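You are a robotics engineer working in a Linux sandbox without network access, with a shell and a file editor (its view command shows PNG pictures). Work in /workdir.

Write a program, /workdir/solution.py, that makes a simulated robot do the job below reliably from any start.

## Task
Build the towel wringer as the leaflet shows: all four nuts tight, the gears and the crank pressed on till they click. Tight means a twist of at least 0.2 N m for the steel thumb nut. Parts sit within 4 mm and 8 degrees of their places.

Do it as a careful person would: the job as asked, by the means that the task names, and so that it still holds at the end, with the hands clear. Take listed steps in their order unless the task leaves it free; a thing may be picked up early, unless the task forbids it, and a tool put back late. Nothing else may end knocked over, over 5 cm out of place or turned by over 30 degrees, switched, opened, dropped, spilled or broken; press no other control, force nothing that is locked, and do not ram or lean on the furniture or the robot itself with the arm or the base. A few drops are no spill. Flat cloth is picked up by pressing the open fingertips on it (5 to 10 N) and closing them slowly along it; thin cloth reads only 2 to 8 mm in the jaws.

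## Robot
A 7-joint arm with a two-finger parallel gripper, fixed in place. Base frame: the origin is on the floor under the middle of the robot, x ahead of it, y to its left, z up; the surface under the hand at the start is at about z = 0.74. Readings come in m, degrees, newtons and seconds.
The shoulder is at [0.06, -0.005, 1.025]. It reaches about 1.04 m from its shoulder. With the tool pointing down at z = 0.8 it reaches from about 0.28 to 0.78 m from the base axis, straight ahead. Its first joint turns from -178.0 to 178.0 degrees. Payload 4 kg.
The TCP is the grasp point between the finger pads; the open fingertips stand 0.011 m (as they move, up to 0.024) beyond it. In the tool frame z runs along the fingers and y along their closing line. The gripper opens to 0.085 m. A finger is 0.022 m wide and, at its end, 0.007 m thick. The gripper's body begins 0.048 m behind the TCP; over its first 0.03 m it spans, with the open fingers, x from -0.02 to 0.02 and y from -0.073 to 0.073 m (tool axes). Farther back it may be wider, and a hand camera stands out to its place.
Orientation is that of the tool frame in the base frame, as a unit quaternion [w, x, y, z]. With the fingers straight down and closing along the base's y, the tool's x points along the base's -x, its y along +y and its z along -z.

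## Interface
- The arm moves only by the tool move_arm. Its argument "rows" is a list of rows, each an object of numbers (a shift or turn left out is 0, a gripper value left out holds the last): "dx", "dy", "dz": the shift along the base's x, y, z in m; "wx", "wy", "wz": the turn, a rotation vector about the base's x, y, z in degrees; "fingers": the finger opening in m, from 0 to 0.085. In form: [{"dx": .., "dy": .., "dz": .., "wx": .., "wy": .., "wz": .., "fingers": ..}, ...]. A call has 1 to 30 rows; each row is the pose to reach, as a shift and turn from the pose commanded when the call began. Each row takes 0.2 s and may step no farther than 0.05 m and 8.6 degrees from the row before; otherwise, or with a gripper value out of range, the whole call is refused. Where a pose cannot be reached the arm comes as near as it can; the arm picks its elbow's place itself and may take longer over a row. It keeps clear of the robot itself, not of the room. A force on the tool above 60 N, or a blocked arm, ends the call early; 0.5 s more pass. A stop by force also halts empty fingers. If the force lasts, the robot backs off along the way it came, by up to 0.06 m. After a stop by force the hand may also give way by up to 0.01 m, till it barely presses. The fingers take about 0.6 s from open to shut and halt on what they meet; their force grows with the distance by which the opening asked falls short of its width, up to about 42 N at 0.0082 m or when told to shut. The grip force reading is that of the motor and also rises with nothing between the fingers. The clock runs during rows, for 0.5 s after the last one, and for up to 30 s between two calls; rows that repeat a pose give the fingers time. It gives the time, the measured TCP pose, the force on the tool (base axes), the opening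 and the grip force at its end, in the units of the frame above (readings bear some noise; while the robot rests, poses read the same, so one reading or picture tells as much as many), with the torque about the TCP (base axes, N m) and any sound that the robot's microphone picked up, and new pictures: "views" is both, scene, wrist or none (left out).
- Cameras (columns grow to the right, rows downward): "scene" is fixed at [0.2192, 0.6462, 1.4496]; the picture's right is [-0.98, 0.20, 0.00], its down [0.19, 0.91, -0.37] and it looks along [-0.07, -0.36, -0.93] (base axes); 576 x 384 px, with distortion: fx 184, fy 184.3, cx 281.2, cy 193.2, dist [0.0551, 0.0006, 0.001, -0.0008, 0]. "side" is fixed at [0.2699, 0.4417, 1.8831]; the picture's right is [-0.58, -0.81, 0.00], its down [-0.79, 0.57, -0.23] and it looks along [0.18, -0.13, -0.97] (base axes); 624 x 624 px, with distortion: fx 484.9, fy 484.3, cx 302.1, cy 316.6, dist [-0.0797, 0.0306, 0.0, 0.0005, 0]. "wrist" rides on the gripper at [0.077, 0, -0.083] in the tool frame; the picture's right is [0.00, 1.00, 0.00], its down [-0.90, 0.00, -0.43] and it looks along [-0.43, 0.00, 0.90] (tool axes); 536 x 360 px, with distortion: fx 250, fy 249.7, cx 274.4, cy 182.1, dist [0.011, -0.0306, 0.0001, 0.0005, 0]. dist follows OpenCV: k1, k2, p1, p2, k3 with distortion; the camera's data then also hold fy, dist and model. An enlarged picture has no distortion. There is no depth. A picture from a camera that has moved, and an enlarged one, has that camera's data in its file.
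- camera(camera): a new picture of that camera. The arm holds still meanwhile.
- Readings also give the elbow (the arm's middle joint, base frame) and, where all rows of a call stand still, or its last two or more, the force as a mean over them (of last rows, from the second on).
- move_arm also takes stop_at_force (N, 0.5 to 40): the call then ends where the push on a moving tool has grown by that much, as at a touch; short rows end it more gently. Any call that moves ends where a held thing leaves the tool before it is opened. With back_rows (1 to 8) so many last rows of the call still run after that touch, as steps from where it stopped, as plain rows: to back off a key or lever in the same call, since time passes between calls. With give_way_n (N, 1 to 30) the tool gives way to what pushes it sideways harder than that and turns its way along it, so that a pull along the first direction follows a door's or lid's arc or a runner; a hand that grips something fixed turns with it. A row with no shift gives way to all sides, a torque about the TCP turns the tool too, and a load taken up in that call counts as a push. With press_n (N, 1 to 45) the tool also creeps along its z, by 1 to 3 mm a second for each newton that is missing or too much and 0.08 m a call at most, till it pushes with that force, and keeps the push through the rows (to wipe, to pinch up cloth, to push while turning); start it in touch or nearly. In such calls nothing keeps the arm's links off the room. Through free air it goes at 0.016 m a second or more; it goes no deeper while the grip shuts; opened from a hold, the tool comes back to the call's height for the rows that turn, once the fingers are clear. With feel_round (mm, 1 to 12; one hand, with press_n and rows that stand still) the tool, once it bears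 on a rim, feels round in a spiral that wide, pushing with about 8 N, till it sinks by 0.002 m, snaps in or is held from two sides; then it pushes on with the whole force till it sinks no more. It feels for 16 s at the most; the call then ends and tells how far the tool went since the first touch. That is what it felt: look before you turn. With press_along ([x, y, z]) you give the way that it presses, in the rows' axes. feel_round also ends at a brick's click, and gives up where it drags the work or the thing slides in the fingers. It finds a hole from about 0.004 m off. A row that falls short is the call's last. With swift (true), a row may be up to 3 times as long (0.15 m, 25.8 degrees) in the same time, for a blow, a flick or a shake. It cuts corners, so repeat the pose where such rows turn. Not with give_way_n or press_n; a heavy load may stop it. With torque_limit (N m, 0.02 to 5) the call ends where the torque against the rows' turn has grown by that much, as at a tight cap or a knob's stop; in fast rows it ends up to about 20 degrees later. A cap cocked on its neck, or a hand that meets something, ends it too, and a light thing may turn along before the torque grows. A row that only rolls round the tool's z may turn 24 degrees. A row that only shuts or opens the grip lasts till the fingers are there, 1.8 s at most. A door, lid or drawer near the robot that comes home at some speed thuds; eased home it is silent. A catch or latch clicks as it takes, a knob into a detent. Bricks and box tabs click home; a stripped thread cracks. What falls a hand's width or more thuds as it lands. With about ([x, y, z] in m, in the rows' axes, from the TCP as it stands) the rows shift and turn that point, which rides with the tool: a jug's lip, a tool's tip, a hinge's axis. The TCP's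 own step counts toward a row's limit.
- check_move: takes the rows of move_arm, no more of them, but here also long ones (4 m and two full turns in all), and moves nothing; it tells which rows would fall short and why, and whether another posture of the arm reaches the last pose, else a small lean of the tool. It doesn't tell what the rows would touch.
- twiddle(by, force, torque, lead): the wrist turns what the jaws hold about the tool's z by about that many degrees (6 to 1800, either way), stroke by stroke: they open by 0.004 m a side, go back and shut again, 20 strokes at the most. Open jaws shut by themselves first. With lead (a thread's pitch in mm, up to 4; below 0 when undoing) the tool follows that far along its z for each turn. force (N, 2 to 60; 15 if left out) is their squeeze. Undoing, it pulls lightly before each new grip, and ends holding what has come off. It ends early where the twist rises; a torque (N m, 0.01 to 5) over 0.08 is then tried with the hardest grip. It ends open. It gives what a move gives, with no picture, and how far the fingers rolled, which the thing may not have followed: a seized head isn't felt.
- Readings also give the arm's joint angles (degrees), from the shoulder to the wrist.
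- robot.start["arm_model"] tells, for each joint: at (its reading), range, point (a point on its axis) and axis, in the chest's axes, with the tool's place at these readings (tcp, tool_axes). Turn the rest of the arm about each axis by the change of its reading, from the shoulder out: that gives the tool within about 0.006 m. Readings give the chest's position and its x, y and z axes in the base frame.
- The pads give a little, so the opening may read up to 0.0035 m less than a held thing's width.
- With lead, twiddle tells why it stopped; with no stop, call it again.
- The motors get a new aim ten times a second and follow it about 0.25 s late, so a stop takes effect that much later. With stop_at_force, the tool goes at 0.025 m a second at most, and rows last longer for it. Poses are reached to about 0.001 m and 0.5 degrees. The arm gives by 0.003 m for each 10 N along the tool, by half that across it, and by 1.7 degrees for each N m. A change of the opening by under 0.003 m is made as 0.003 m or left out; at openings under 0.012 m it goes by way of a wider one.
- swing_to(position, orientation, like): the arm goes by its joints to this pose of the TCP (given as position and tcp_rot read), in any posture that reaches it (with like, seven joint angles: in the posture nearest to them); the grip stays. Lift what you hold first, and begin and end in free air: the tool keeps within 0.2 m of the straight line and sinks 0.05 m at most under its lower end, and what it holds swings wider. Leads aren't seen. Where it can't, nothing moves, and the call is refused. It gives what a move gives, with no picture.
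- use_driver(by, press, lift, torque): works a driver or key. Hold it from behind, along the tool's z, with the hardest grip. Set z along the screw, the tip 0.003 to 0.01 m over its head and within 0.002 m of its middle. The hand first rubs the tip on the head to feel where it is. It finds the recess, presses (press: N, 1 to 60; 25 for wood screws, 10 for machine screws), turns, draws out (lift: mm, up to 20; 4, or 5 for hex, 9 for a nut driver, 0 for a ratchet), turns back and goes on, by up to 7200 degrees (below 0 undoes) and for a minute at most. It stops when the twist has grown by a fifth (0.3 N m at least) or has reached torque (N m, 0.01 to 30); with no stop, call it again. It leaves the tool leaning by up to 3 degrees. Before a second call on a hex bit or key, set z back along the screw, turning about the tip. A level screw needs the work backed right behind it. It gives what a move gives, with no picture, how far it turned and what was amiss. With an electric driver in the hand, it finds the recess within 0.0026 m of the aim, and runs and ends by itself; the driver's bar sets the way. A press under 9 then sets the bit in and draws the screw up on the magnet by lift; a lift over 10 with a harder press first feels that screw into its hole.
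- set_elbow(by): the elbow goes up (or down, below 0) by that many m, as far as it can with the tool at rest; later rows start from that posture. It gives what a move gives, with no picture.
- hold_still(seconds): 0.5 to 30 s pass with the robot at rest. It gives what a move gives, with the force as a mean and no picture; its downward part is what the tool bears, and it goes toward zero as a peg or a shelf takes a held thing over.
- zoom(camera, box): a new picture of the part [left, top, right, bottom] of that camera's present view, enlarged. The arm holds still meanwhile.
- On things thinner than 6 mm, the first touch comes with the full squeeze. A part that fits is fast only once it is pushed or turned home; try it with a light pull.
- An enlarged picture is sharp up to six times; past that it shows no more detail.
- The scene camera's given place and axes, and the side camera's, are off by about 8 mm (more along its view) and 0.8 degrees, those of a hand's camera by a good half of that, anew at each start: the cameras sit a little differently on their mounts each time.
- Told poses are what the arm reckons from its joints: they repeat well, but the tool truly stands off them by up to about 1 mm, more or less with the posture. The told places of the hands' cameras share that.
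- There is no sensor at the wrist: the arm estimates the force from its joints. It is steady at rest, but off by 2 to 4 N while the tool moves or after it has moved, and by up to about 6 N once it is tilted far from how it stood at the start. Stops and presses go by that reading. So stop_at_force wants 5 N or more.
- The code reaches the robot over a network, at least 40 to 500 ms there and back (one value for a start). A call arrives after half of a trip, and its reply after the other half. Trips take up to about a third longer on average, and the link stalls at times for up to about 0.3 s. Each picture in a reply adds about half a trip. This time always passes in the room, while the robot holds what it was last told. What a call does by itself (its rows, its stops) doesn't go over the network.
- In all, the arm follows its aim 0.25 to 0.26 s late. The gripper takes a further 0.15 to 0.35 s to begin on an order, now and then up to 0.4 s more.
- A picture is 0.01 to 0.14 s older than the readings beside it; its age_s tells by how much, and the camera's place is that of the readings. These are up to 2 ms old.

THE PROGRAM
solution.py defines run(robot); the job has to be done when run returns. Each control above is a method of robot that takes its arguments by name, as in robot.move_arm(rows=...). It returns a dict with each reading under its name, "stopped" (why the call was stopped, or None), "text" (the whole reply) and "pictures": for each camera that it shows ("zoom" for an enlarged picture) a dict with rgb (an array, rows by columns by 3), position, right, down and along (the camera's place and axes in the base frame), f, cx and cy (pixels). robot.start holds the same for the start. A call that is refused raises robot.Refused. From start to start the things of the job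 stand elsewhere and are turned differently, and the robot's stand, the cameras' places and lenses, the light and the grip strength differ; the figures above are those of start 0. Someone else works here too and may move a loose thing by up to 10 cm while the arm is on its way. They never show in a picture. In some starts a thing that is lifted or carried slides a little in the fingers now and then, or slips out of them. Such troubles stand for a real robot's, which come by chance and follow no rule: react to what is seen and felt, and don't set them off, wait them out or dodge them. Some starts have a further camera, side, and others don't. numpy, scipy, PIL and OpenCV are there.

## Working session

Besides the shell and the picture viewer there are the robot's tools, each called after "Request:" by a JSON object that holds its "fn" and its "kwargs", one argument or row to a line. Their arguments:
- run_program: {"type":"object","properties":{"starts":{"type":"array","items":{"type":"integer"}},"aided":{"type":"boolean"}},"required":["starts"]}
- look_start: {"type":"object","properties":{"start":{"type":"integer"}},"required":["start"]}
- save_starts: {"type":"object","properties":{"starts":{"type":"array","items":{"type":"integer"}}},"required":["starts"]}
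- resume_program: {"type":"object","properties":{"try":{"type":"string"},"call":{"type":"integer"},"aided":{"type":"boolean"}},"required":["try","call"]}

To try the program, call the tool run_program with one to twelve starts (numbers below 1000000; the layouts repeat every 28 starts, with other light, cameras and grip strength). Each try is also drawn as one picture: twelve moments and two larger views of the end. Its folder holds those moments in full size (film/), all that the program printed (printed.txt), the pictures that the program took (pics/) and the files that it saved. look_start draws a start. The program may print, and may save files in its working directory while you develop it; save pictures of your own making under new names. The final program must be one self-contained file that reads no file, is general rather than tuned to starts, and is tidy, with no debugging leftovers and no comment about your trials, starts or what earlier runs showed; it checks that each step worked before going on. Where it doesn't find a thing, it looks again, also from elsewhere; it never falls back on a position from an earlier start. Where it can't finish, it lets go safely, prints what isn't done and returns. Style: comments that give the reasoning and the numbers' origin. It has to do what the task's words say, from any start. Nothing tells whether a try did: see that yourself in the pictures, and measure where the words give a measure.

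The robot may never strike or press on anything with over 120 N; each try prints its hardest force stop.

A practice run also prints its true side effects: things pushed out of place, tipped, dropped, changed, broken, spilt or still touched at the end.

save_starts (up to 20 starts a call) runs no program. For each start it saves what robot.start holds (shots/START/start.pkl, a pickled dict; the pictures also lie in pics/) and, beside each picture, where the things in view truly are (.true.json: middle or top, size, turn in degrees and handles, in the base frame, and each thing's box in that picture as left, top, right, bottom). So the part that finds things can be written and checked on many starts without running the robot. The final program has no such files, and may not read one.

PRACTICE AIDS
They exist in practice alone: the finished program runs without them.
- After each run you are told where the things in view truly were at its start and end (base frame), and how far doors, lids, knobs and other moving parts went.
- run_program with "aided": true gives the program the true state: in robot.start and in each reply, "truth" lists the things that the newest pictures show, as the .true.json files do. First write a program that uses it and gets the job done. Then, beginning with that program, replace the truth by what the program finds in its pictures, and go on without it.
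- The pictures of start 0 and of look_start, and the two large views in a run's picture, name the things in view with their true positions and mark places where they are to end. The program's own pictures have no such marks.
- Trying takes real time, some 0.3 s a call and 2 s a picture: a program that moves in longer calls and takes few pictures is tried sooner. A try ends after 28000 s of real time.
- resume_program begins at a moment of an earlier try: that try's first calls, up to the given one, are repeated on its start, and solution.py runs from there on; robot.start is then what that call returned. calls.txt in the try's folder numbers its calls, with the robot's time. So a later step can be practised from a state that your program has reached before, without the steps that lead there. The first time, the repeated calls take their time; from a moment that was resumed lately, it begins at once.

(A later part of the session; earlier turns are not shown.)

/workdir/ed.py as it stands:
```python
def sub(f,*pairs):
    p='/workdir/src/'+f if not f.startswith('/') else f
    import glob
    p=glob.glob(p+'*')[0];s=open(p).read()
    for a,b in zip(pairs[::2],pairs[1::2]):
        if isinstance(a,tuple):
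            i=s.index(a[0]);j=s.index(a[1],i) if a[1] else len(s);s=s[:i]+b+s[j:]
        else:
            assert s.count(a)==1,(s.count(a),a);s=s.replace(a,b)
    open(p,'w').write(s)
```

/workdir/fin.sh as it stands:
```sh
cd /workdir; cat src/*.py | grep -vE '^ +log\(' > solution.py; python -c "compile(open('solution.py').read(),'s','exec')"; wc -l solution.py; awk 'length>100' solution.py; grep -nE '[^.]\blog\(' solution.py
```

Request:
{"fn": "run_program", "kwargs": {
  "starts": [208,209,210,211,212,213,214,215,216,217,218,219]
}}

```text
start 208: the program ran to its end; ended at 2156 s after 947 calls; force stops 0; side effects: none; picture: runs/072_start208/film.png
truly, at the start (base frame, m): wringer frame middle [0.335, 0.549, 0.841], turned -130.0 degrees; drip pan middle [0.168, 0.448, 0.751], turned -36.0 degrees; bearing block middle [0.476, 0.28, 0.753], turned 87.0 degrees; pressure saddle middle [0.427, 0.377, 0.752], turned 53.0 degrees; coil spring middle [0.492, 0.428, 0.753], turned 28.0 degrees; bearing block middle [0.522, 0.132, 0.753], turned -43.0 degrees; pressure saddle middle [0.443, 0.172, 0.752], turned 177.0 degrees; coil spring middle [0.256, 0.361, 0.753], turned 36.0 degrees; lower roller middle [0.009, 0.657, 0.768], turned -130.0 degrees; upper roller middle [0.054, 0.724, 0.768], turned -131.0 degrees; feed board middle [0.153, 0.817, 0.762], turned -38.0 degrees; feed board middle [0.2, 0.877, 0.762], turned -38.0 degrees; bridge middle [0.618, 0.408, 0.762], turned -46.0 degrees; steel thumb nut middle [0.728, 0.41, 0.747], turned 20.0 degrees; steel thumb nut middle [0.295, 0.335, 0.747], turned 119.0 degrees; steel thumb nut middle [0.399, 0.306, 0.747], turned -97.0 degrees
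truly, at the end (base frame, m): wringer frame middle [0.358, 0.453, 0.841], turned -89.0 degrees; drip pan middle [0.359, 0.454, 0.763], turned -89.0 degrees; bearing block middle [0.36, 0.354, 0.818], turned 91.0 degrees; pressure saddle middle [0.36, 0.353, 0.89], turned -89.0 degrees; coil spring middle [0.356, 0.553, 0.905], turned 64.0 degrees; bearing block middle [0.355, 0.554, 0.818], turned -89.0 degrees; pressure saddle middle [0.356, 0.553, 0.89], turned 91.0 degrees; coil spring middle [0.36, 0.353, 0.905], turned 7.0 degrees; lower roller middle [0.358, 0.44, 0.823], turned -179.0 degrees; upper roller middle [0.358, 0.449, 0.866], turned -179.0 degrees; feed board middle [0.424, 0.455, 0.839], turned -88.0 degrees; feed board middle [0.292, 0.451, 0.839], turned 91.0 degrees; bridge middle [0.358, 0.453, 0.924], turned -89.0 degrees; steel thumb nut middle [0.328, 0.552, 0.935], turned 61.0 degrees; steel thumb nut middle [0.332, 0.352, 0.935], turned 99.0 degrees; steel thumb nut middle [0.388, 0.354, 0.935], turned -71.0 degrees
The wringer is built.

start 209: the program ran to its end; ended at 2264 s after 897 calls; force stops 0; side effects: none; picture: runs/072_start209/film.png
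truly, at the start (base frame, m): wringer frame middle [0.444, 0.495, 0.841], turned -135.0 degrees; drip pan middle [0.423, 0.233, 0.751], turned -135.0 degrees; bearing block middle [0.664, 0.09, 0.753], turned 129.0 degrees; pressure saddle middle [0.633, 0.439, 0.752], turned -80.0 degrees; coil spring middle [0.569, 0.288, 0.753], turned 15.0 degrees; bearing block middle [0.514, 0.189, 0.753], turned -60.0 degrees; pressure saddle middle [0.476, 0.118, 0.752], turned -86.0 degrees; coil spring middle [0.542, 0.232, 0.753], turned -131.0 degrees; lower roller middle [0.099, 0.529, 0.768], turned -149.0 degrees; upper roller middle [0.163, 0.578, 0.768], turned -150.0 degrees; feed board middle [0.225, 0.672, 0.762], turned -51.0 degrees; feed board middle [0.284, 0.72, 0.762], turned -51.0 degrees; bridge middle [0.747, 0.173, 0.762], turned -43.0 degrees; steel thumb nut middle [0.328, 0.334, 0.747], turned 72.0 degrees; steel thumb nut middle [0.532, 0.081, 0.747], turned -25.0 degrees; steel thumb nut middle [0.768, 0.323, 0.747], turned -115.0 degrees
truly, at the end (base frame, m): wringer frame middle [0.433, 0.385, 0.841], turned -99.0 degrees; drip pan middle [0.434, 0.386, 0.763], turned -99.0 degrees; bearing block middle [0.417, 0.287, 0.818], turned 81.0 degrees; pressure saddle middle [0.449, 0.484, 0.89], turned -99.0 degrees; coil spring middle [0.418, 0.287, 0.905], turned 37.0 degrees; bearing block middle [0.449, 0.485, 0.818], turned -99.0 degrees; pressure saddle middle [0.417, 0.287, 0.89], turned -99.0 degrees; coil spring middle [0.449, 0.485, 0.905], turned -101.0 degrees; lower roller middle [0.431, 0.372, 0.823], turned 171.0 degrees; upper roller middle [0.433, 0.381, 0.866], turned 171.0 degrees; feed board middle [0.498, 0.375, 0.839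], turned -99.0 degrees; feed board middle [0.368, 0.396, 0.839], turned -99.0 degrees; bridge middle [0.432, 0.385, 0.924], turned -99.0 degrees; steel thumb nut middle [0.476, 0.479, 0.935], turned 4.0 degrees; steel thumb nut middle [0.389, 0.291, 0.935], turned -33.0 degrees; steel thumb nut middle [0.421, 0.488, 0.935], turned -88.0 degrees
The wringer is built.

start 210: the program ran to its end; ended at 2011 s after 816 calls; force stops 0; side effects: none; picture: runs/072_start210/film.png
truly, at the start (base frame, m): wringer frame middle [0.565, 0.224, 0.841], turned 1.0 degrees; drip pan middle [0.367, 0.135, 0.751], turned -89.0 degrees; bearing block middle [0.335, -0.19, 0.753], turned -179.0 degrees; pressure saddle middle [0.449, -0.401, 0.752], turned -17.0 degrees; coil spring middle [0.433, -0.021, 0.753], turned -42.0 degrees; bearing block middle [0.567, 0.011, 0.753], turned -161.0 degrees; pressure saddle middle [0.572, -0.3, 0.752], turned -110.0 degrees; coil spring middle [0.448, 0.043, 0.753], turned 138.0 degrees; lower roller middle [0.371, 0.451, 0.768], turned -168.0 degrees; upper roller middle [0.448, 0.476, 0.768], turned -169.0 degrees; feed board middle [0.535, 0.474, 0.762], turned -90.0 degrees; feed board middle [0.611, 0.473, 0.762], turned -90.0 degrees; bridge middle [0.656, -0.146, 0.762], turned -95.0 degrees; steel thumb nut middle [0.363, -0.356, 0.747], turned 135.0 degrees; steel thumb nut middle [0.309, -0.286, 0.747], turned 88.0 degrees; steel thumb nut middle [0.572, -0.135, 0.747], turned 154.0 degrees
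truly, at the end (base frame, m): wringer frame middle [0.568, 0.193, 0.841], turned -15.0 degrees; drip pan middle [0.567, 0.192, 0.763], turned -15.0 degrees; bearing block middle [0.665, 0.167, 0.818], turned -15.0 degrees; pressure saddle middle [0.665, 0.168, 0.89], turned 165.0 degrees; coil spring middle [0.665, 0.167, 0.905], turned -32.0 degrees; bearing block middle [0.472, 0.218, 0.818], turned -15.0 degrees; pressure saddle middle [0.472, 0.218, 0.89], turned -15.0 degrees; coil spring middle [0.472, 0.218, 0.905], turned 174.0 degrees; lower roller middle [0.555, 0.196, 0.823], turned 75.0 degrees; upper roller middle [0.564, 0.195, 0.866], turned -105.0 degrees; feed board middle [0.552, 0.129, 0.839], turned 165.0 degrees; feed board middle [0.584, 0.257, 0.839], turned 165.0 degrees; bridge middle [0.568, 0.192, 0.924], turned -14.0 degrees; steel thumb nut middle [0.478, 0.245, 0.935], turned 167.0 degrees; steel thumb nut middle [0.658, 0.141, 0.935], turned 108.0 degrees; steel thumb nut middle [0.672, 0.195, 0.935], turned 137.0 degrees
The wringer is built.

start 211: the program ran to its end; ended at 1808 s after 757 calls; force stops 0; side effects: none; picture: runs/072_start211/film.png
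truly, at the start (base frame, m): wringer frame middle [0.346, 0.431, 0.841], turned -45.0 degrees; drip pan middle [0.258, 0.261, 0.751], turned -42.0 degrees; bearing block middle [0.344, 0.609, 0.753], turned -32.0 degrees; pressure saddle middle [0.478, 0.54, 0.752], turned 58.0 degrees; coil spring middle [0.443, 0.056, 0.753], turned 141.0 degrees; bearing block middle [0.715, 0.254, 0.753], turned 129.0 degrees; pressure saddle middle [0.26, 0.351, 0.752], turned -8.0 degrees; coil spring middle [0.542, 0.491, 0.753], turned 62.0 degrees; lower roller middle [0.055, 0.545, 0.768], turned -139.0 degrees; upper roller middle [0.111, 0.603, 0.768], turned -140.0 degrees; feed board middle [0.226, 0.766, 0.762], turned -63.0 degrees; feed board middle [0.294, 0.8, 0.762], turned -63.0 degrees; bridge middle [0.573, 0.266, 0.762], turned -49.0 degrees; steel thumb nut middle [0.569, 0.1, 0.747], turned 33.0 degrees; steel thumb nut middle [0.476, 0.127, 0.747], turned 64.0 degrees; steel thumb nut middle [0.406, 0.24, 0.747], turned -125.0 degrees
truly, at the end (base frame, m): wringer frame middle [0.346, 0.431, 0.841], turned -45.0 degrees; drip pan middle [0.347, 0.431, 0.763], turned -45.0 degrees; bearing block middle [0.417, 0.361, 0.818], turned -45.0 degrees; pressure saddle middle [0.417, 0.361, 0.89], turned 135.0 degrees; coil spring middle [0.275, 0.502, 0.905], turned 177.0 degrees; bearing block middle [0.275, 0.503, 0.818], turned 135.0 degrees; pressure saddle middle [0.275, 0.502, 0.89], turned -45.0 degrees; coil spring middle [0.417, 0.361, 0.905], turned 76.0 degrees; lower roller middle [0.356, 0.422, 0.823], turned -135.0 degrees; upper roller middle [0.35, 0.429, 0.866], turned -135.0 degrees; feed board middle [0.393, 0.479, 0.839], turned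 -45.0 degrees; feed board middle [0.299, 0.385, 0.839], turned -45.0 degrees; bridge middle [0.347, 0.432, 0.924], turned -45.0 degrees; steel thumb nut middle [0.295, 0.522, 0.935], turned 66.0 degrees; steel thumb nut middle [0.437, 0.381, 0.935], turned 94.0 degrees; steel thumb nut middle [0.397, 0.341, 0.935], turned -83.0 degrees
The wringer is built.

start 212: the program ran to its end; ended at 2367 s after 860 calls; force stops 0; side effects: none; picture: runs/072_start212/film.png
truly, at the start (base frame, m): wringer frame middle [0.609, 0.265, 0.841], turned 165.0 degrees; drip pan middle [0.38, 0.292, 0.751], turned -91.0 degrees; bearing block middle [0.874, -0.061, 0.753], turned -131.0 degrees; pressure saddle middle [0.608, -0.259, 0.752], turned -120.0 degrees; coil spring middle [0.575, 0.005, 0.753], turned 32.0 degrees; bearing block middle [0.439, -0.311, 0.753], turned 93.0 degrees; pressure saddle middle [0.392, 0.058, 0.752], turned 161.0 degrees; coil spring middle [0.624, 0.08, 0.753], turned 61.0 degrees; lower roller middle [0.381, 0.534, 0.768], turned -169.0 degrees; upper roller middle [0.458, 0.557, 0.768], turned -170.0 degrees; feed board middle [0.589, 0.569, 0.762], turned -109.0 degrees; feed board middle [0.661, 0.545, 0.762], turned -109.0 degrees; bridge middle [0.665, -0.1, 0.762], turned -90.0 degrees; steel thumb nut middle [0.37, -0.091, 0.747], turned 164.0 degrees; steel thumb nut middle [0.446, -0.136, 0.747], turned 55.0 degrees; steel thumb nut middle [0.451, -0.215, 0.747], turned -85.0 degrees
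truly, at the end (base frame, m): wringer frame middle [0.553, 0.275, 0.841], turned 164.0 degrees; drip pan middle [0.555, 0.276, 0.763], turned -16.0 degrees; bearing block middle [0.65, 0.248, 0.818], turned 164.0 degrees; pressure saddle middle [0.458, 0.302, 0.89], turned -16.0 degrees; coil spring middle [0.65, 0.247, 0.905], turned 97.0 degrees; bearing block middle [0.458, 0.303, 0.818], turned 164.0 degrees; pressure saddle middle [0.65, 0.247, 0.89], turned -16.0 degrees; coil spring middle [0.458, 0.302, 0.905], turned 97.0 degrees; lower roller middle [0.541, 0.279, 0.823], turned 74.0 degrees; upper roller middle [0.549, 0.275, 0.866], turned 74.0 degrees; feed board middle [0.536, 0.212, 0.839], turned 164.0 degrees; feed board middle [0.573, 0.339, 0.839], turned 164.0 degrees; bridge middle [0.554, 0.274, 0.924], turned -16.0 degrees; steel thumb nut middle [0.657, 0.274, 0.935], turned 170.0 degrees; steel thumb nut middle [0.642, 0.221, 0.935], turned 42.0 degrees; steel thumb nut middle [0.465, 0.33, 0.935], turned -66.0 degrees
The wringer is built.

start 213: the program ran to its end; ended at 1927 s after 830 calls; force stops 0; side effects: none; picture: runs/072_start213/film.png
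truly, at the start (base frame, m): wringer frame middle [0.525, 0.079, 0.841], turned -95.0 degrees; drip pan middle [0.349, 0.085, 0.751], turned -78.0 degrees; bearing block middle [0.32, -0.231, 0.753], turned 39.0 degrees; pressure saddle middle [0.662, 0.046, 0.752], turned -91.0 degrees; coil spring middle [0.384, -0.05, 0.753], turned 128.0 degrees; bearing block middle [0.409, -0.16, 0.753], turned 96.0 degrees; pressure saddle middle [0.518, -0.107, 0.752], turned 75.0 degrees; coil spring middle [0.709, -0.182, 0.753], turned -152.0 degrees; lower roller middle [0.376, 0.4, 0.768], turned -171.0 degrees; upper roller middle [0.454, 0.421, 0.768], turned -172.0 degrees; feed board middle [0.59, 0.341, 0.762], turned -84.0 degrees; feed board middle [0.665, 0.349, 0.762], turned -84.0 degrees; bridge middle [0.615, -0.25, 0.762], turned -90.0 degrees; steel thumb nut middle [0.668, -0.09, 0.747], turned 127.0 degrees; steel thumb nut middle [0.325, -0.326, 0.747], turned -164.0 degrees; steel thumb nut middle [0.376, -0.358, 0.747], turned -41.0 degrees
truly, at the end (base frame, m): wringer frame middle [0.525, 0.079, 0.841], turned -95.0 degrees; drip pan middle [0.524, 0.079, 0.763], turned 85.0 degrees; bearing block middle [0.533, 0.179, 0.818], turned 85.0 degrees; pressure saddle middle [0.517, -0.021, 0.89], turned -95.0 degrees; coil spring middle [0.534, 0.179, 0.905], turned -173.0 degrees; bearing block middle [0.516, -0.02, 0.818], turned 85.0 degrees; pressure saddle middle [0.534, 0.179, 0.89], turned 85.0 degrees; coil spring middle [0.517, -0.021, 0.905], turned -147.0 degrees; lower roller middle [0.524, 0.066, 0.823], turned 175.0 degrees; upper roller middle [0.525, 0.075, 0.866], turned 175.0 degrees; feed board middle [0.591, 0.074, 0.839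], turned -95.0 degrees; feed board middle [0.46, 0.085, 0.839], turned -95.0 degrees; bridge middle [0.525, 0.08, 0.924], turned 85.0 degrees; steel thumb nut middle [0.544, -0.023, 0.935], turned 91.0 degrees; steel thumb nut middle [0.561, 0.177, 0.935], turned -123.0 degrees; steel thumb nut middle [0.488, -0.018, 0.935], turned -6.0 degrees
The wringer is built.

start 214: the program ran to its end; ended at 2015 s after 846 calls; force stops 0; side effects: none; picture: runs/072_start214/film.png
truly, at the start (base frame, m): wringer frame middle [0.609, 0.189, 0.841], turned -169.0 degrees; drip pan middle [0.368, 0.176, 0.751], turned 102.0 degrees; bearing block middle [0.422, -0.169, 0.753], turned 89.0 degrees; pressure saddle middle [0.378, -0.022, 0.752], turned 46.0 degrees; coil spring middle [0.706, 0.003, 0.753], turned 158.0 degrees; bearing block middle [0.489, -0.1, 0.753], turned 17.0 degrees; pressure saddle middle [0.552, -0.099, 0.752], turned -38.0 degrees; coil spring middle [0.451, 0.018, 0.753], turned 40.0 degrees; lower roller middle [0.428, 0.464, 0.768], turned -174.0 degrees; upper roller middle [0.507, 0.481, 0.768], turned -175.0 degrees; feed board middle [0.651, 0.492, 0.762], turned -86.0 degrees; feed board middle [0.727, 0.497, 0.762], turned -86.0 degrees; bridge middle [0.657, -0.151, 0.762], turned -90.0 degrees; steel thumb nut middle [0.635, 0.032, 0.747], turned -124.0 degrees; steel thumb nut middle [0.404, -0.26, 0.747], turned 177.0 degrees; steel thumb nut middle [0.558, -0.043, 0.747], turned -41.0 degrees
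truly, at the end (base frame, m): wringer frame middle [0.547, 0.225, 0.841], turned 165.0 degrees; drip pan middle [0.548, 0.225, 0.763], turned 165.0 degrees; bearing block middle [0.45, 0.25, 0.818], turned 165.0 degrees; pressure saddle middle [0.644, 0.199, 0.89], turned -15.0 degrees; coil spring middle [0.451, 0.25, 0.905], turned -167.0 degrees; bearing block middle [0.644, 0.2, 0.818], turned 165.0 degrees; pressure saddle middle [0.45, 0.25, 0.89], turned -15.0 degrees; coil spring middle [0.644, 0.199, 0.905], turned 103.0 degrees; lower roller middle [0.534, 0.229, 0.823], turned 75.0 degrees; upper roller middle [0.542, 0.225, 0.866], turned 75.0 degrees; feed board middle [0.531, 0.161, 0.839], turned 165.0 degrees; feed board middle [0.564, 0.289, 0.839], turned 165.0 degrees; bridge middle [0.546, 0.225, 0.924], turned -15.0 degrees; steel thumb nut middle [0.443, 0.223, 0.935], turned -146.0 degrees; steel thumb nut middle [0.651, 0.226, 0.935], turned -106.0 degrees; steel thumb nut middle [0.636, 0.172, 0.935], turned -47.0 degrees
The wringer is built.

start 215: the program ran to its end; ended at 2179 s after 797 calls; force stops 0; side effects: none; picture: runs/072_start215/film.png
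truly, at the start (base frame, m): wringer frame middle [0.492, 0.137, 0.841], turned 86.0 degrees; drip pan middle [0.352, 0.166, 0.751], turned -93.0 degrees; bearing block middle [0.645, 0.161, 0.753], turned -8.0 degrees; pressure saddle middle [0.299, -0.258, 0.752], turned 178.0 degrees; coil spring middle [0.371, -0.049, 0.753], turned 105.0 degrees; bearing block middle [0.382, -0.2, 0.753], turned -47.0 degrees; pressure saddle middle [0.519, -0.04, 0.752], turned -89.0 degrees; coil spring middle [0.395, -0.251, 0.753], turned 92.0 degrees; lower roller middle [0.386, 0.452, 0.768], turned -176.0 degrees; upper roller middle [0.465, 0.466, 0.768], turned -177.0 degrees; feed board middle [0.54, 0.479, 0.762], turned -91.0 degrees; feed board middle [0.616, 0.478, 0.762], turned -91.0 degrees; bridge middle [0.644, -0.157, 0.762], turned -71.0 degrees; steel thumb nut middle [0.407, -0.119, 0.747], turned 66.0 degrees; steel thumb nut middle [0.629, 0.074, 0.747], turned -51.0 degrees; steel thumb nut middle [0.46, -0.113, 0.747], turned 136.0 degrees
truly, at the end (base frame, m): wringer frame middle [0.492, 0.137, 0.841], turned 86.0 degrees; drip pan middle [0.492, 0.136, 0.763], turned 86.0 degrees; bearing block middle [0.485, 0.038, 0.818], turned -94.0 degrees; pressure saddle middle [0.486, 0.038, 0.89], turned -94.0 degrees; coil spring middle [0.499, 0.238, 0.905], turned 101.0 degrees; bearing block middle [0.498, 0.237, 0.818], turned -94.0 degrees; pressure saddle middle [0.499, 0.237, 0.89], turned 86.0 degrees; coil spring middle [0.486, 0.038, 0.905], turned 109.0 degrees; lower roller middle [0.49, 0.124, 0.823], turned 176.0 degrees; upper roller middle [0.493, 0.133, 0.866], turned 176.0 degrees; feed board middle [0.427, 0.142, 0.839],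 turned -94.0 degrees; feed board middle [0.559, 0.133, 0.839], turned -94.0 degrees; bridge middle [0.493, 0.137, 0.924], turned 86.0 degrees; steel thumb nut middle [0.527, 0.235, 0.935], turned 65.0 degrees; steel thumb nut middle [0.471, 0.239, 0.935], turned -55.0 degrees; steel thumb nut middle [0.457, 0.039, 0.935], turned 117.0 degrees
The wringer is built.

start 216: the program ran to its end; ended at 2200 s after 816 calls; force stops 0; side effects: none; picture: runs/072_start216/film.png
truly, at the start (base frame, m): wringer frame middle [0.36, 0.544, 0.841], turned -45.0 degrees; drip pan middle [0.187, 0.47, 0.751], turned -12.0 degrees; bearing block middle [0.284, 0.303, 0.753], turned -111.0 degrees; pressure saddle middle [0.667, 0.562, 0.752], turned -86.0 degrees; coil spring middle [0.514, 0.454, 0.753], turned 125.0 degrees; bearing block middle [0.555, 0.181, 0.753], turned -168.0 degrees; pressure saddle middle [0.579, 0.521, 0.752], turned -150.0 degrees; coil spring middle [0.602, 0.26, 0.753], turned 2.0 degrees; lower roller middle [0.011, 0.626, 0.768], turned -114.0 degrees; upper roller middle [0.037, 0.702, 0.768], turned -115.0 degrees; feed board middle [0.145, 0.765, 0.762], turned -53.0 degrees; feed board middle [0.205, 0.81, 0.762], turned -53.0 degrees; bridge middle [0.636, 0.362, 0.762], turned -41.0 degrees; steel thumb nut middle [0.592, 0.141, 0.747], turned 106.0 degrees; steel thumb nut middle [0.642, 0.048, 0.747], turned 167.0 degrees; steel thumb nut middle [0.449, 0.239, 0.747], turned -133.0 degrees
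truly, at the end (base frame, m): wringer frame middle [0.34, 0.534, 0.841], turned -34.0 degrees; drip pan middle [0.34, 0.533, 0.763], turned -34.0 degrees; bearing block middle [0.256, 0.589, 0.818], turned -34.0 degrees; pressure saddle middle [0.257, 0.59, 0.89], turned -34.0 degrees; coil spring middle [0.257, 0.59, 0.905], turned 172.0 degrees; bearing block middle [0.422, 0.478, 0.818], turned 146.0 degrees; pressure saddle middle [0.423, 0.478, 0.89], turned 146.0 degrees; coil spring middle [0.423, 0.479, 0.905], turned 58.0 degrees; lower roller middle [0.351, 0.526, 0.823], turned -124.0 degrees; upper roller middle [0.344, 0.532, 0.866], turned -124.0 degrees; feed board middle [0.377, 0.589, 0.839], turned -34.0 degrees; feed board middle [0.303, 0.479, 0.839], turned -34.0 degrees; bridge middle [0.34, 0.534, 0.924], turned -34.0 degrees; steel thumb nut middle [0.407, 0.454, 0.935], turned 147.0 degrees; steel thumb nut middle [0.439, 0.501, 0.935], turned -128.0 degrees; steel thumb nut middle [0.273, 0.613, 0.935], turned -137.0 degrees
The wringer is built.

start 217: the program ran to its end; ended at 2038 s after 793 calls; force stops 0; side effects: none; picture: runs/072_start217/film.png
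truly, at the start (base frame, m): wringer frame middle [0.328, 0.439, 0.841], turned -45.0 degrees; drip pan middle [0.201, 0.344, 0.751], turned -58.0 degrees; bearing block middle [0.553, 0.423, 0.753], turned -51.0 degrees; pressure saddle middle [0.39, 0.586, 0.752], turned 81.0 degrees; coil spring middle [0.579, 0.186, 0.753], turned -93.0 degrees; bearing block middle [0.468, 0.161, 0.753], turned -100.0 degrees; pressure saddle middle [0.492, 0.035, 0.752], turned -174.0 degrees; coil spring middle [0.387, 0.144, 0.753], turned 163.0 degrees; lower roller middle [0.019, 0.525, 0.768], turned -138.0 degrees; upper roller middle [0.073, 0.586, 0.768], turned -138.0 degrees; feed board middle [0.147, 0.678, 0.762], turned -64.0 degrees; feed board middle [0.215, 0.711, 0.762], turned -64.0 degrees; bridge middle [0.655, 0.271, 0.762], turned -41.0 degrees; steel thumb nut middle [0.573, 0.496, 0.747], turned -84.0 degrees; steel thumb nut middle [0.417, 0.25, 0.747], turned 141.0 degrees; steel thumb nut middle [0.309, 0.176, 0.747], turned -136.0 degrees
truly, at the end (base frame, m): wringer frame middle [0.328, 0.44, 0.841], turned -45.0 degrees; drip pan middle [0.328, 0.441, 0.763], turned 136.0 degrees; bearing block middle [0.399, 0.37, 0.818], turned -45.0 degrees; pressure saddle middle [0.257, 0.51, 0.89], turned 135.0 degrees; coil spring middle [0.399, 0.37, 0.905], turned -97.0 degrees; bearing block middle [0.256, 0.51, 0.818], turned -45.0 degrees; pressure saddle middle [0.399, 0.37, 0.89], turned -45.0 degrees; coil spring middle [0.256, 0.51, 0.905], turned 178.0 degrees; lower roller middle [0.337, 0.43, 0.823], turned -134.0 degrees; upper roller middle [0.331, 0.437, 0.866], turned -135.0 degrees; feed board middle [0.282, 0.392, 0.839],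 turned -44.0 degrees; feed board middle [0.374, 0.487, 0.839], turned -44.0 degrees; bridge middle [0.328, 0.44, 0.924], turned -45.0 degrees; steel thumb nut middle [0.276, 0.53, 0.935], turned -72.0 degrees; steel thumb nut middle [0.379, 0.349, 0.935], turned 149.0 degrees; steel thumb nut middle [0.237, 0.49, 0.935], turned -133.0 degrees
The wringer is built.

start 218: the program ran to its end; ended at 1909 s after 829 calls; force stops 0; side effects: none; picture: runs/072_start218/film.png
truly, at the start (base frame, m): wringer frame middle [0.616, 0.237, 0.841], turned -82.0 degrees; drip pan middle [0.424, 0.237, 0.751], turned -95.0 degrees; bearing block middle [0.545, -0.105, 0.753], turned -167.0 degrees; pressure saddle middle [0.416, -0.085, 0.752], turned 158.0 degrees; coil spring middle [0.582, -0.197, 0.753], turned -2.0 degrees; bearing block middle [0.453, -0.255, 0.753], turned 61.0 degrees; pressure saddle middle [0.753, 0.186, 0.752], turned -93.0 degrees; coil spring middle [0.785, 0.084, 0.753], turned -150.0 degrees; lower roller middle [0.44, 0.504, 0.768], turned -174.0 degrees; upper roller middle [0.519, 0.52, 0.768], turned -175.0 degrees; feed board middle [0.662, 0.519, 0.762], turned -88.0 degrees; feed board middle [0.738, 0.522, 0.762], turned -88.0 degrees; bridge middle [0.715, -0.1, 0.762], turned -90.0 degrees; steel thumb nut middle [0.642, 0.067, 0.747], turned 134.0 degrees; steel thumb nut middle [0.614, 0.014, 0.747], turned -39.0 degrees; steel thumb nut middle [0.924, 0.04, 0.747], turned -128.0 degrees
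truly, at the end (base frame, m): wringer frame middle [0.616, 0.238, 0.841], turned -82.0 degrees; drip pan middle [0.616, 0.237, 0.763], turned 98.0 degrees; bearing block middle [0.629, 0.139, 0.818], turned -82.0 degrees; pressure saddle middle [0.629, 0.139, 0.89], turned 98.0 degrees; coil spring middle [0.629, 0.139, 0.905], turned 42.0 degrees; bearing block middle [0.602, 0.337, 0.818], turned 98.0 degrees; pressure saddle middle [0.602, 0.336, 0.89], turned -82.0 degrees; coil spring middle [0.602, 0.336, 0.905], turned -138.0 degrees; lower roller middle [0.617, 0.224, 0.823], turned -172.0 degrees; upper roller middle [0.617, 0.233, 0.866], turned -172.0 degrees; feed board middle [0.682, 0.247, 0.839], turned -82.0 degrees; feed board middle [0.551, 0.229, 0.839], turned -82.0 degrees; bridge middle [0.616, 0.237, 0.924], turned 98.0 degrees; steel thumb nut middle [0.63, 0.34, 0.935], turned -146.0 degrees; steel thumb nut middle [0.657, 0.142, 0.935], turned -64.0 degrees; steel thumb nut middle [0.574, 0.333, 0.935], turned 130.0 degrees
The wringer is built.

start 219: the program ran to its end; ended at 2111 s after 798 calls; force stops 0; side effects: none; picture: runs/072_start219/film.png
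truly, at the start (base frame, m): wringer frame middle [0.653, 0.145, 0.841], turned 93.0 degrees; drip pan middle [0.459, 0.178, 0.751], turned -20.0 degrees; bearing block middle [0.579, -0.271, 0.753], turned 123.0 degrees; pressure saddle middle [0.485, 0.006, 0.752], turned -65.0 degrees; coil spring middle [0.487, -0.438, 0.753], turned -25.0 degrees; bearing block middle [0.632, -0.029, 0.753], turned -107.0 degrees; pressure saddle middle [0.564, -0.121, 0.752], turned -110.0 degrees; coil spring middle [0.572, -0.192, 0.753], turned 105.0 degrees; lower roller middle [0.417, 0.447, 0.768], turned 171.0 degrees; upper roller middle [0.498, 0.442, 0.768], turned 170.0 degrees; feed board middle [0.612, 0.424, 0.762], turned -81.0 degrees; feed board middle [0.687, 0.437, 0.762], turned -81.0 degrees; bridge middle [0.665, -0.2, 0.762], turned -90.0 degrees; steel thumb nut middle [0.728, -0.072, 0.747], turned 55.0 degrees; steel thumb nut middle [0.378, -0.297, 0.747], turned -180.0 degrees; steel thumb nut middle [0.474, 0.094, 0.747], turned -14.0 degrees
truly, at the end (base frame, m): wringer frame middle [0.653, 0.145, 0.841], turned 93.0 degrees; drip pan middle [0.653, 0.145, 0.763], turned -88.0 degrees; bearing block middle [0.658, 0.046, 0.818], turned 93.0 degrees; pressure saddle middle [0.649, 0.245, 0.89], turned -87.0 degrees; coil spring middle [0.657, 0.045, 0.905], turned -2.0 degrees; bearing block middle [0.648, 0.246, 0.818], turned 93.0 degrees; pressure saddle middle [0.658, 0.046, 0.89], turned -87.0 degrees; coil spring middle [0.648, 0.245, 0.905], turned 179.0 degrees; lower roller middle [0.654, 0.132, 0.823], turned -177.0 degrees; upper roller middle [0.654, 0.141, 0.866], turned -177.0 degrees; feed board middle [0.719, 0.148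, 0.839], turned -87.0 degrees; feed board middle [0.587, 0.142, 0.839], turned -87.0 degrees; bridge middle [0.654, 0.145, 0.924], turned 93.0 degrees; steel thumb nut middle [0.686, 0.046, 0.935], turned 62.0 degrees; steel thumb nut middle [0.63, 0.044, 0.935], turned -131.0 degrees; steel thumb nut middle [0.621, 0.244, 0.935], turned -44.0 degrees
The wringer is built.
```

```bash
cd /workdir; cmp solution.py runs/072_start208/solution.py && echo same; ls runs/072_start208 runs/072_start208/film | head -30; ls runs/072_start208/pics | tail -4; for d in runs/072_*; do echo "$d: $(cat $d/printed.txt | tr '\n' ' ') twiddles $(grep -c twiddle $d/calls.txt)"; done; grep twiddle runs/072_start208/calls.txt | cut -c1-300; tail -3 runs/072_start208/calls.txt | cut -c1-250
cat > t.py <<'EOF'
from PIL import Image, ImageDraw
import glob
ds=sorted(glob.glob('runs/072_*'))
S=Image.new('RGB',(4*480,3*330))
for i,d in enumerate(ds):
    im=Image.open(d+'/film.png').convert('RGB'); w,h=im.size
    c=im.crop((w//2,600,w,h)).resize((480,330)); ImageDraw.Draw(c).text((4,4),d[-3:],fill='yellow')
    S.paste(c,((i%4)*480,(i//4)*330))
S.save('m.jpg',quality=90)
S=Image.new('RGB',(4*480,3*330))
for i,d in enumerate(ds):
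    im=Image.open(d+'/film.png').convert('RGB'); w,h=im.size
    c=im.crop((140,660,500,910)).resize((480,330),Image.LANCZOS); ImageDraw.Draw(c).text((4,4),d[-3:],fill='yellow')
    S.paste(c,((i%4)*480,(i//4)*330))
S.save('m2.jpg',quality=90)
EOF
python t.py
```

```text
same
runs/072_start208:
calls.txt
film
film.png
pics
printed.txt
solution.py

runs/072_start208/film:
00_0s.png
01_50s.png
02_124s.png
03_215s.png
04_350s.png
05_491s.png
06_756s.png
07_1045s.png
08_1286s.png
09_1503s.png
10_1854s.png
11_2156s.png
993_zoom.json
993_zoom.png
995_zoom.json
995_zoom.png
runs/072_start208: The wringer is built.  twiddles 4
runs/072_start209: The wringer is built.  twiddles 4
runs/072_start210: The wringer is built.  twiddles 4
runs/072_start211: The wringer is built.  twiddles 4
runs/072_start212: The wringer is built.  twiddles 4
runs/072_start213: The wringer is built.  twiddles 4
runs/072_start214: The wringer is built.  twiddles 4
runs/072_start215: The wringer is built.  twiddles 4
runs/072_start216: The wringer is built.  twiddles 4
runs/072_start217: The wringer is built.  twiddles 4
runs/072_start218: The wringer is built.  twiddles 4
runs/072_start219: The wringer is built.  twiddles 4
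594 1337.1 s twiddle
657 1498.7 s twiddle
737 1711.7 s twiddle
819 1919.5 s twiddle
939 2151.4 s swing_to
940 2153.9 s swing_to
941 2155.7 s swing_to
```

View /workdir/m.jpg

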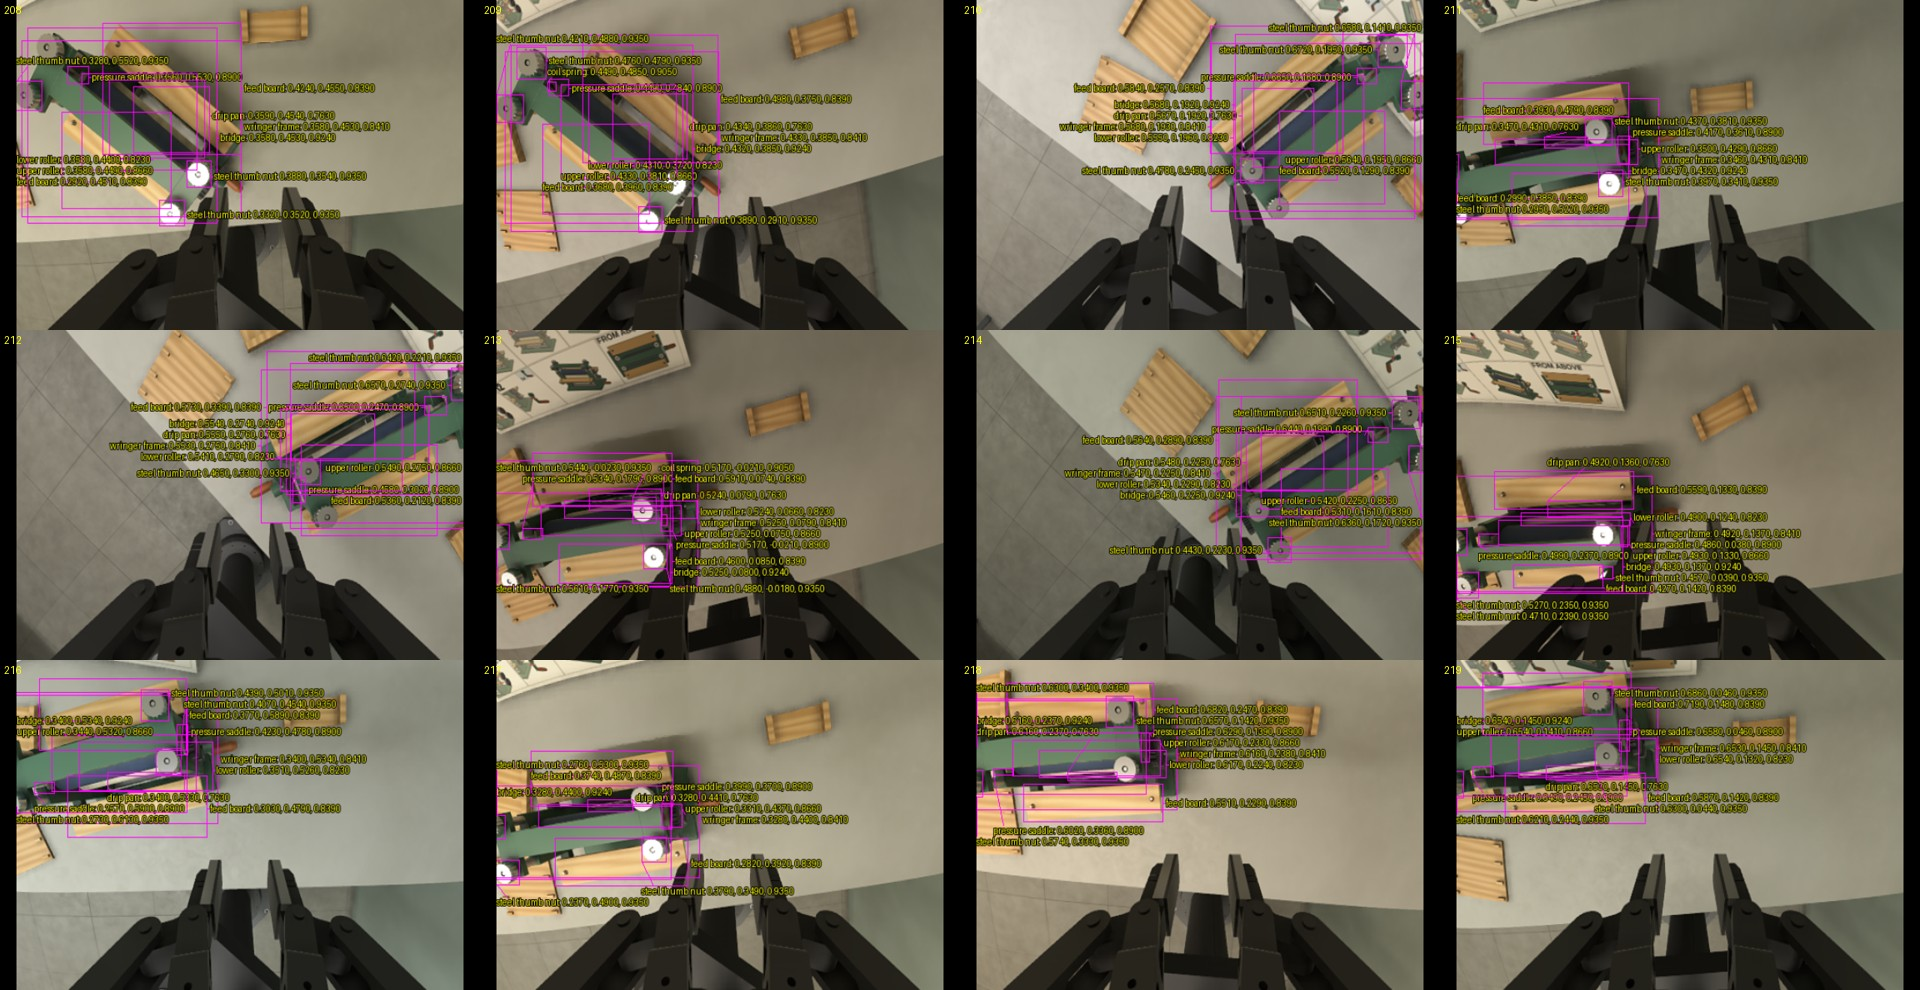

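```bash
cd /workdir && cat > last.py <<'EOF'
from PIL import Image, ImageDraw
import glob,sys,os
ds=sorted(glob.glob('runs/%03d_*'%int(sys.argv[1])))
S=Image.new('RGB',(6*330,4*222))
for i,d in enumerate(ds):
    ps=sorted(glob.glob(d+'/pics/*.png'),key=lambda p:int(os.path.basename(p).split('_')[0]))
    for j,p in enumerate((ps[-2],ps[-1])):
        c=Image.open(p).convert('RGB').resize((330,222)); c=c.point(lambda v:int(255*(v/255)**0.7)); ImageDraw.Draw(c).text((4,4),d[-3:],fill='yellow')
        k=2*i+j; S.paste(c,((k%6)*330,(k//6)*222))
S.save('m.jpg',quality=90)
EOF
python last.py 72
```

```text
(no output)
```

View /workdir/m.jpg

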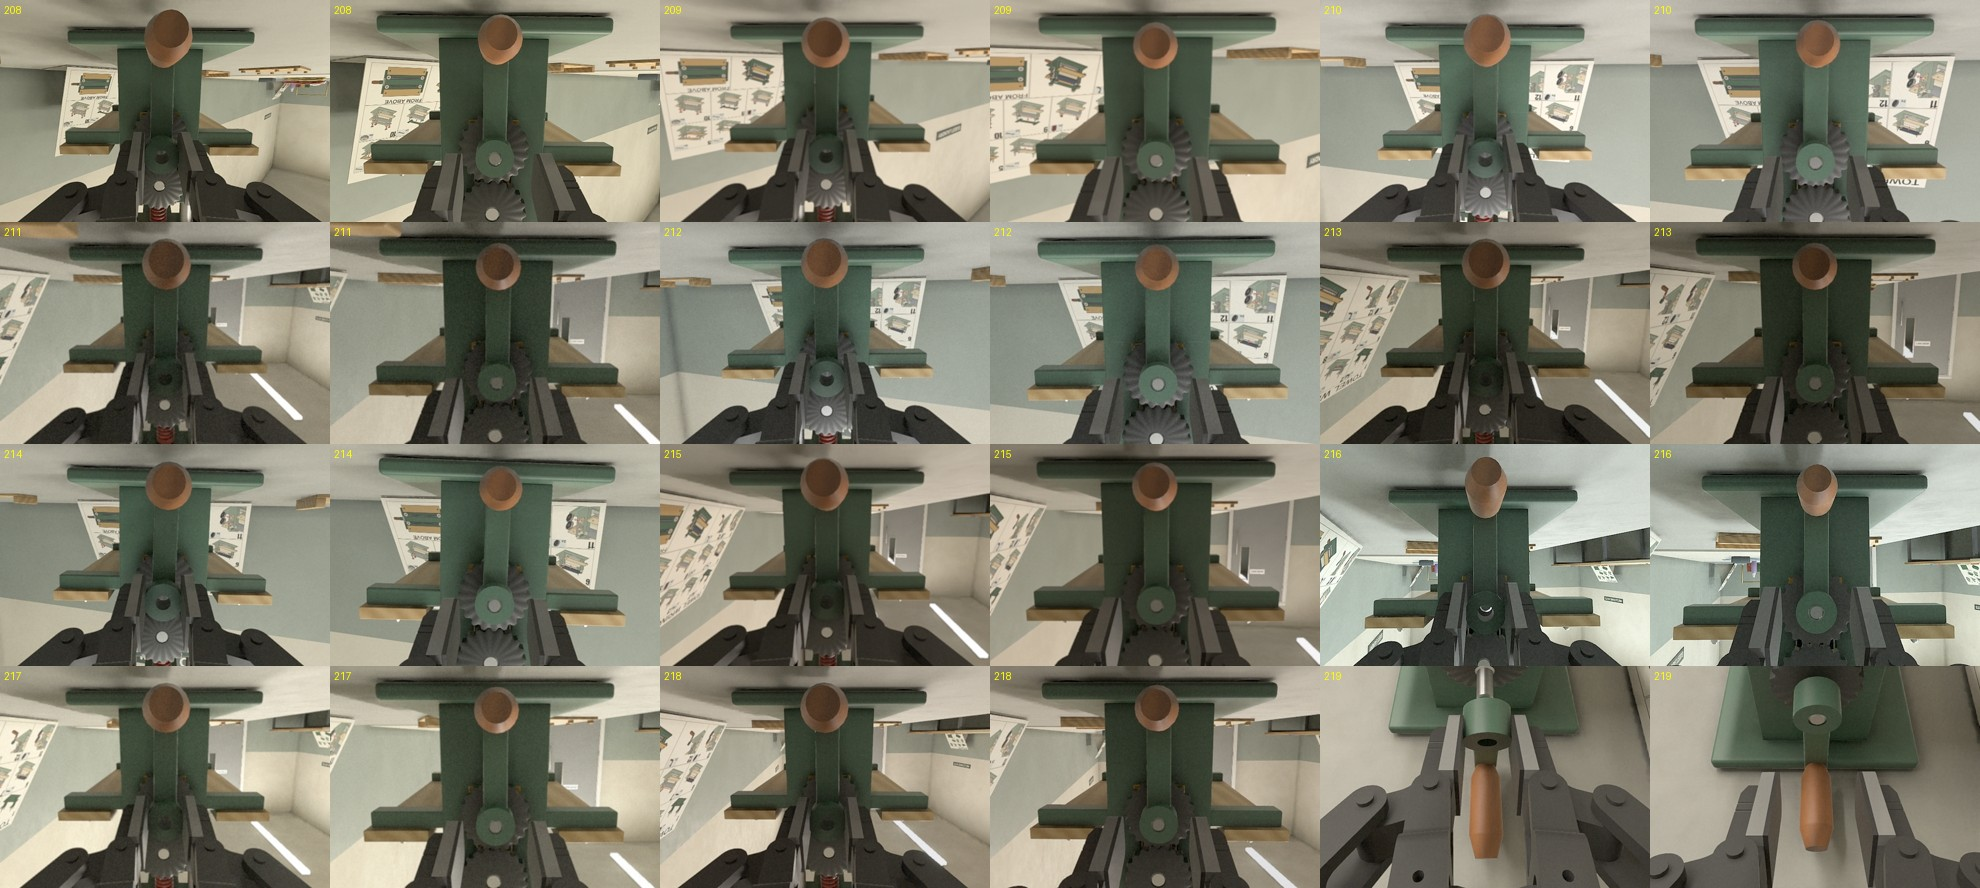

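```bash
cd /workdir && cp solution.py solution_072.py && cat > t.py <<'EOF'
from ed import sub
sub('i_','''                if not left:
                    raise
''','''                if not left:
                    raise
                print(f"Trying again: {trouble}.")
''')
EOF
python t.py; sh fin.sh; diff solution.py solution_072.py
```

```text
2455 solution.py
200:# Each material's log(red / green) and log(blue / green), less those of the grey table, and the
2426d2425
<                 print(f"Trying again: {trouble}.")
```

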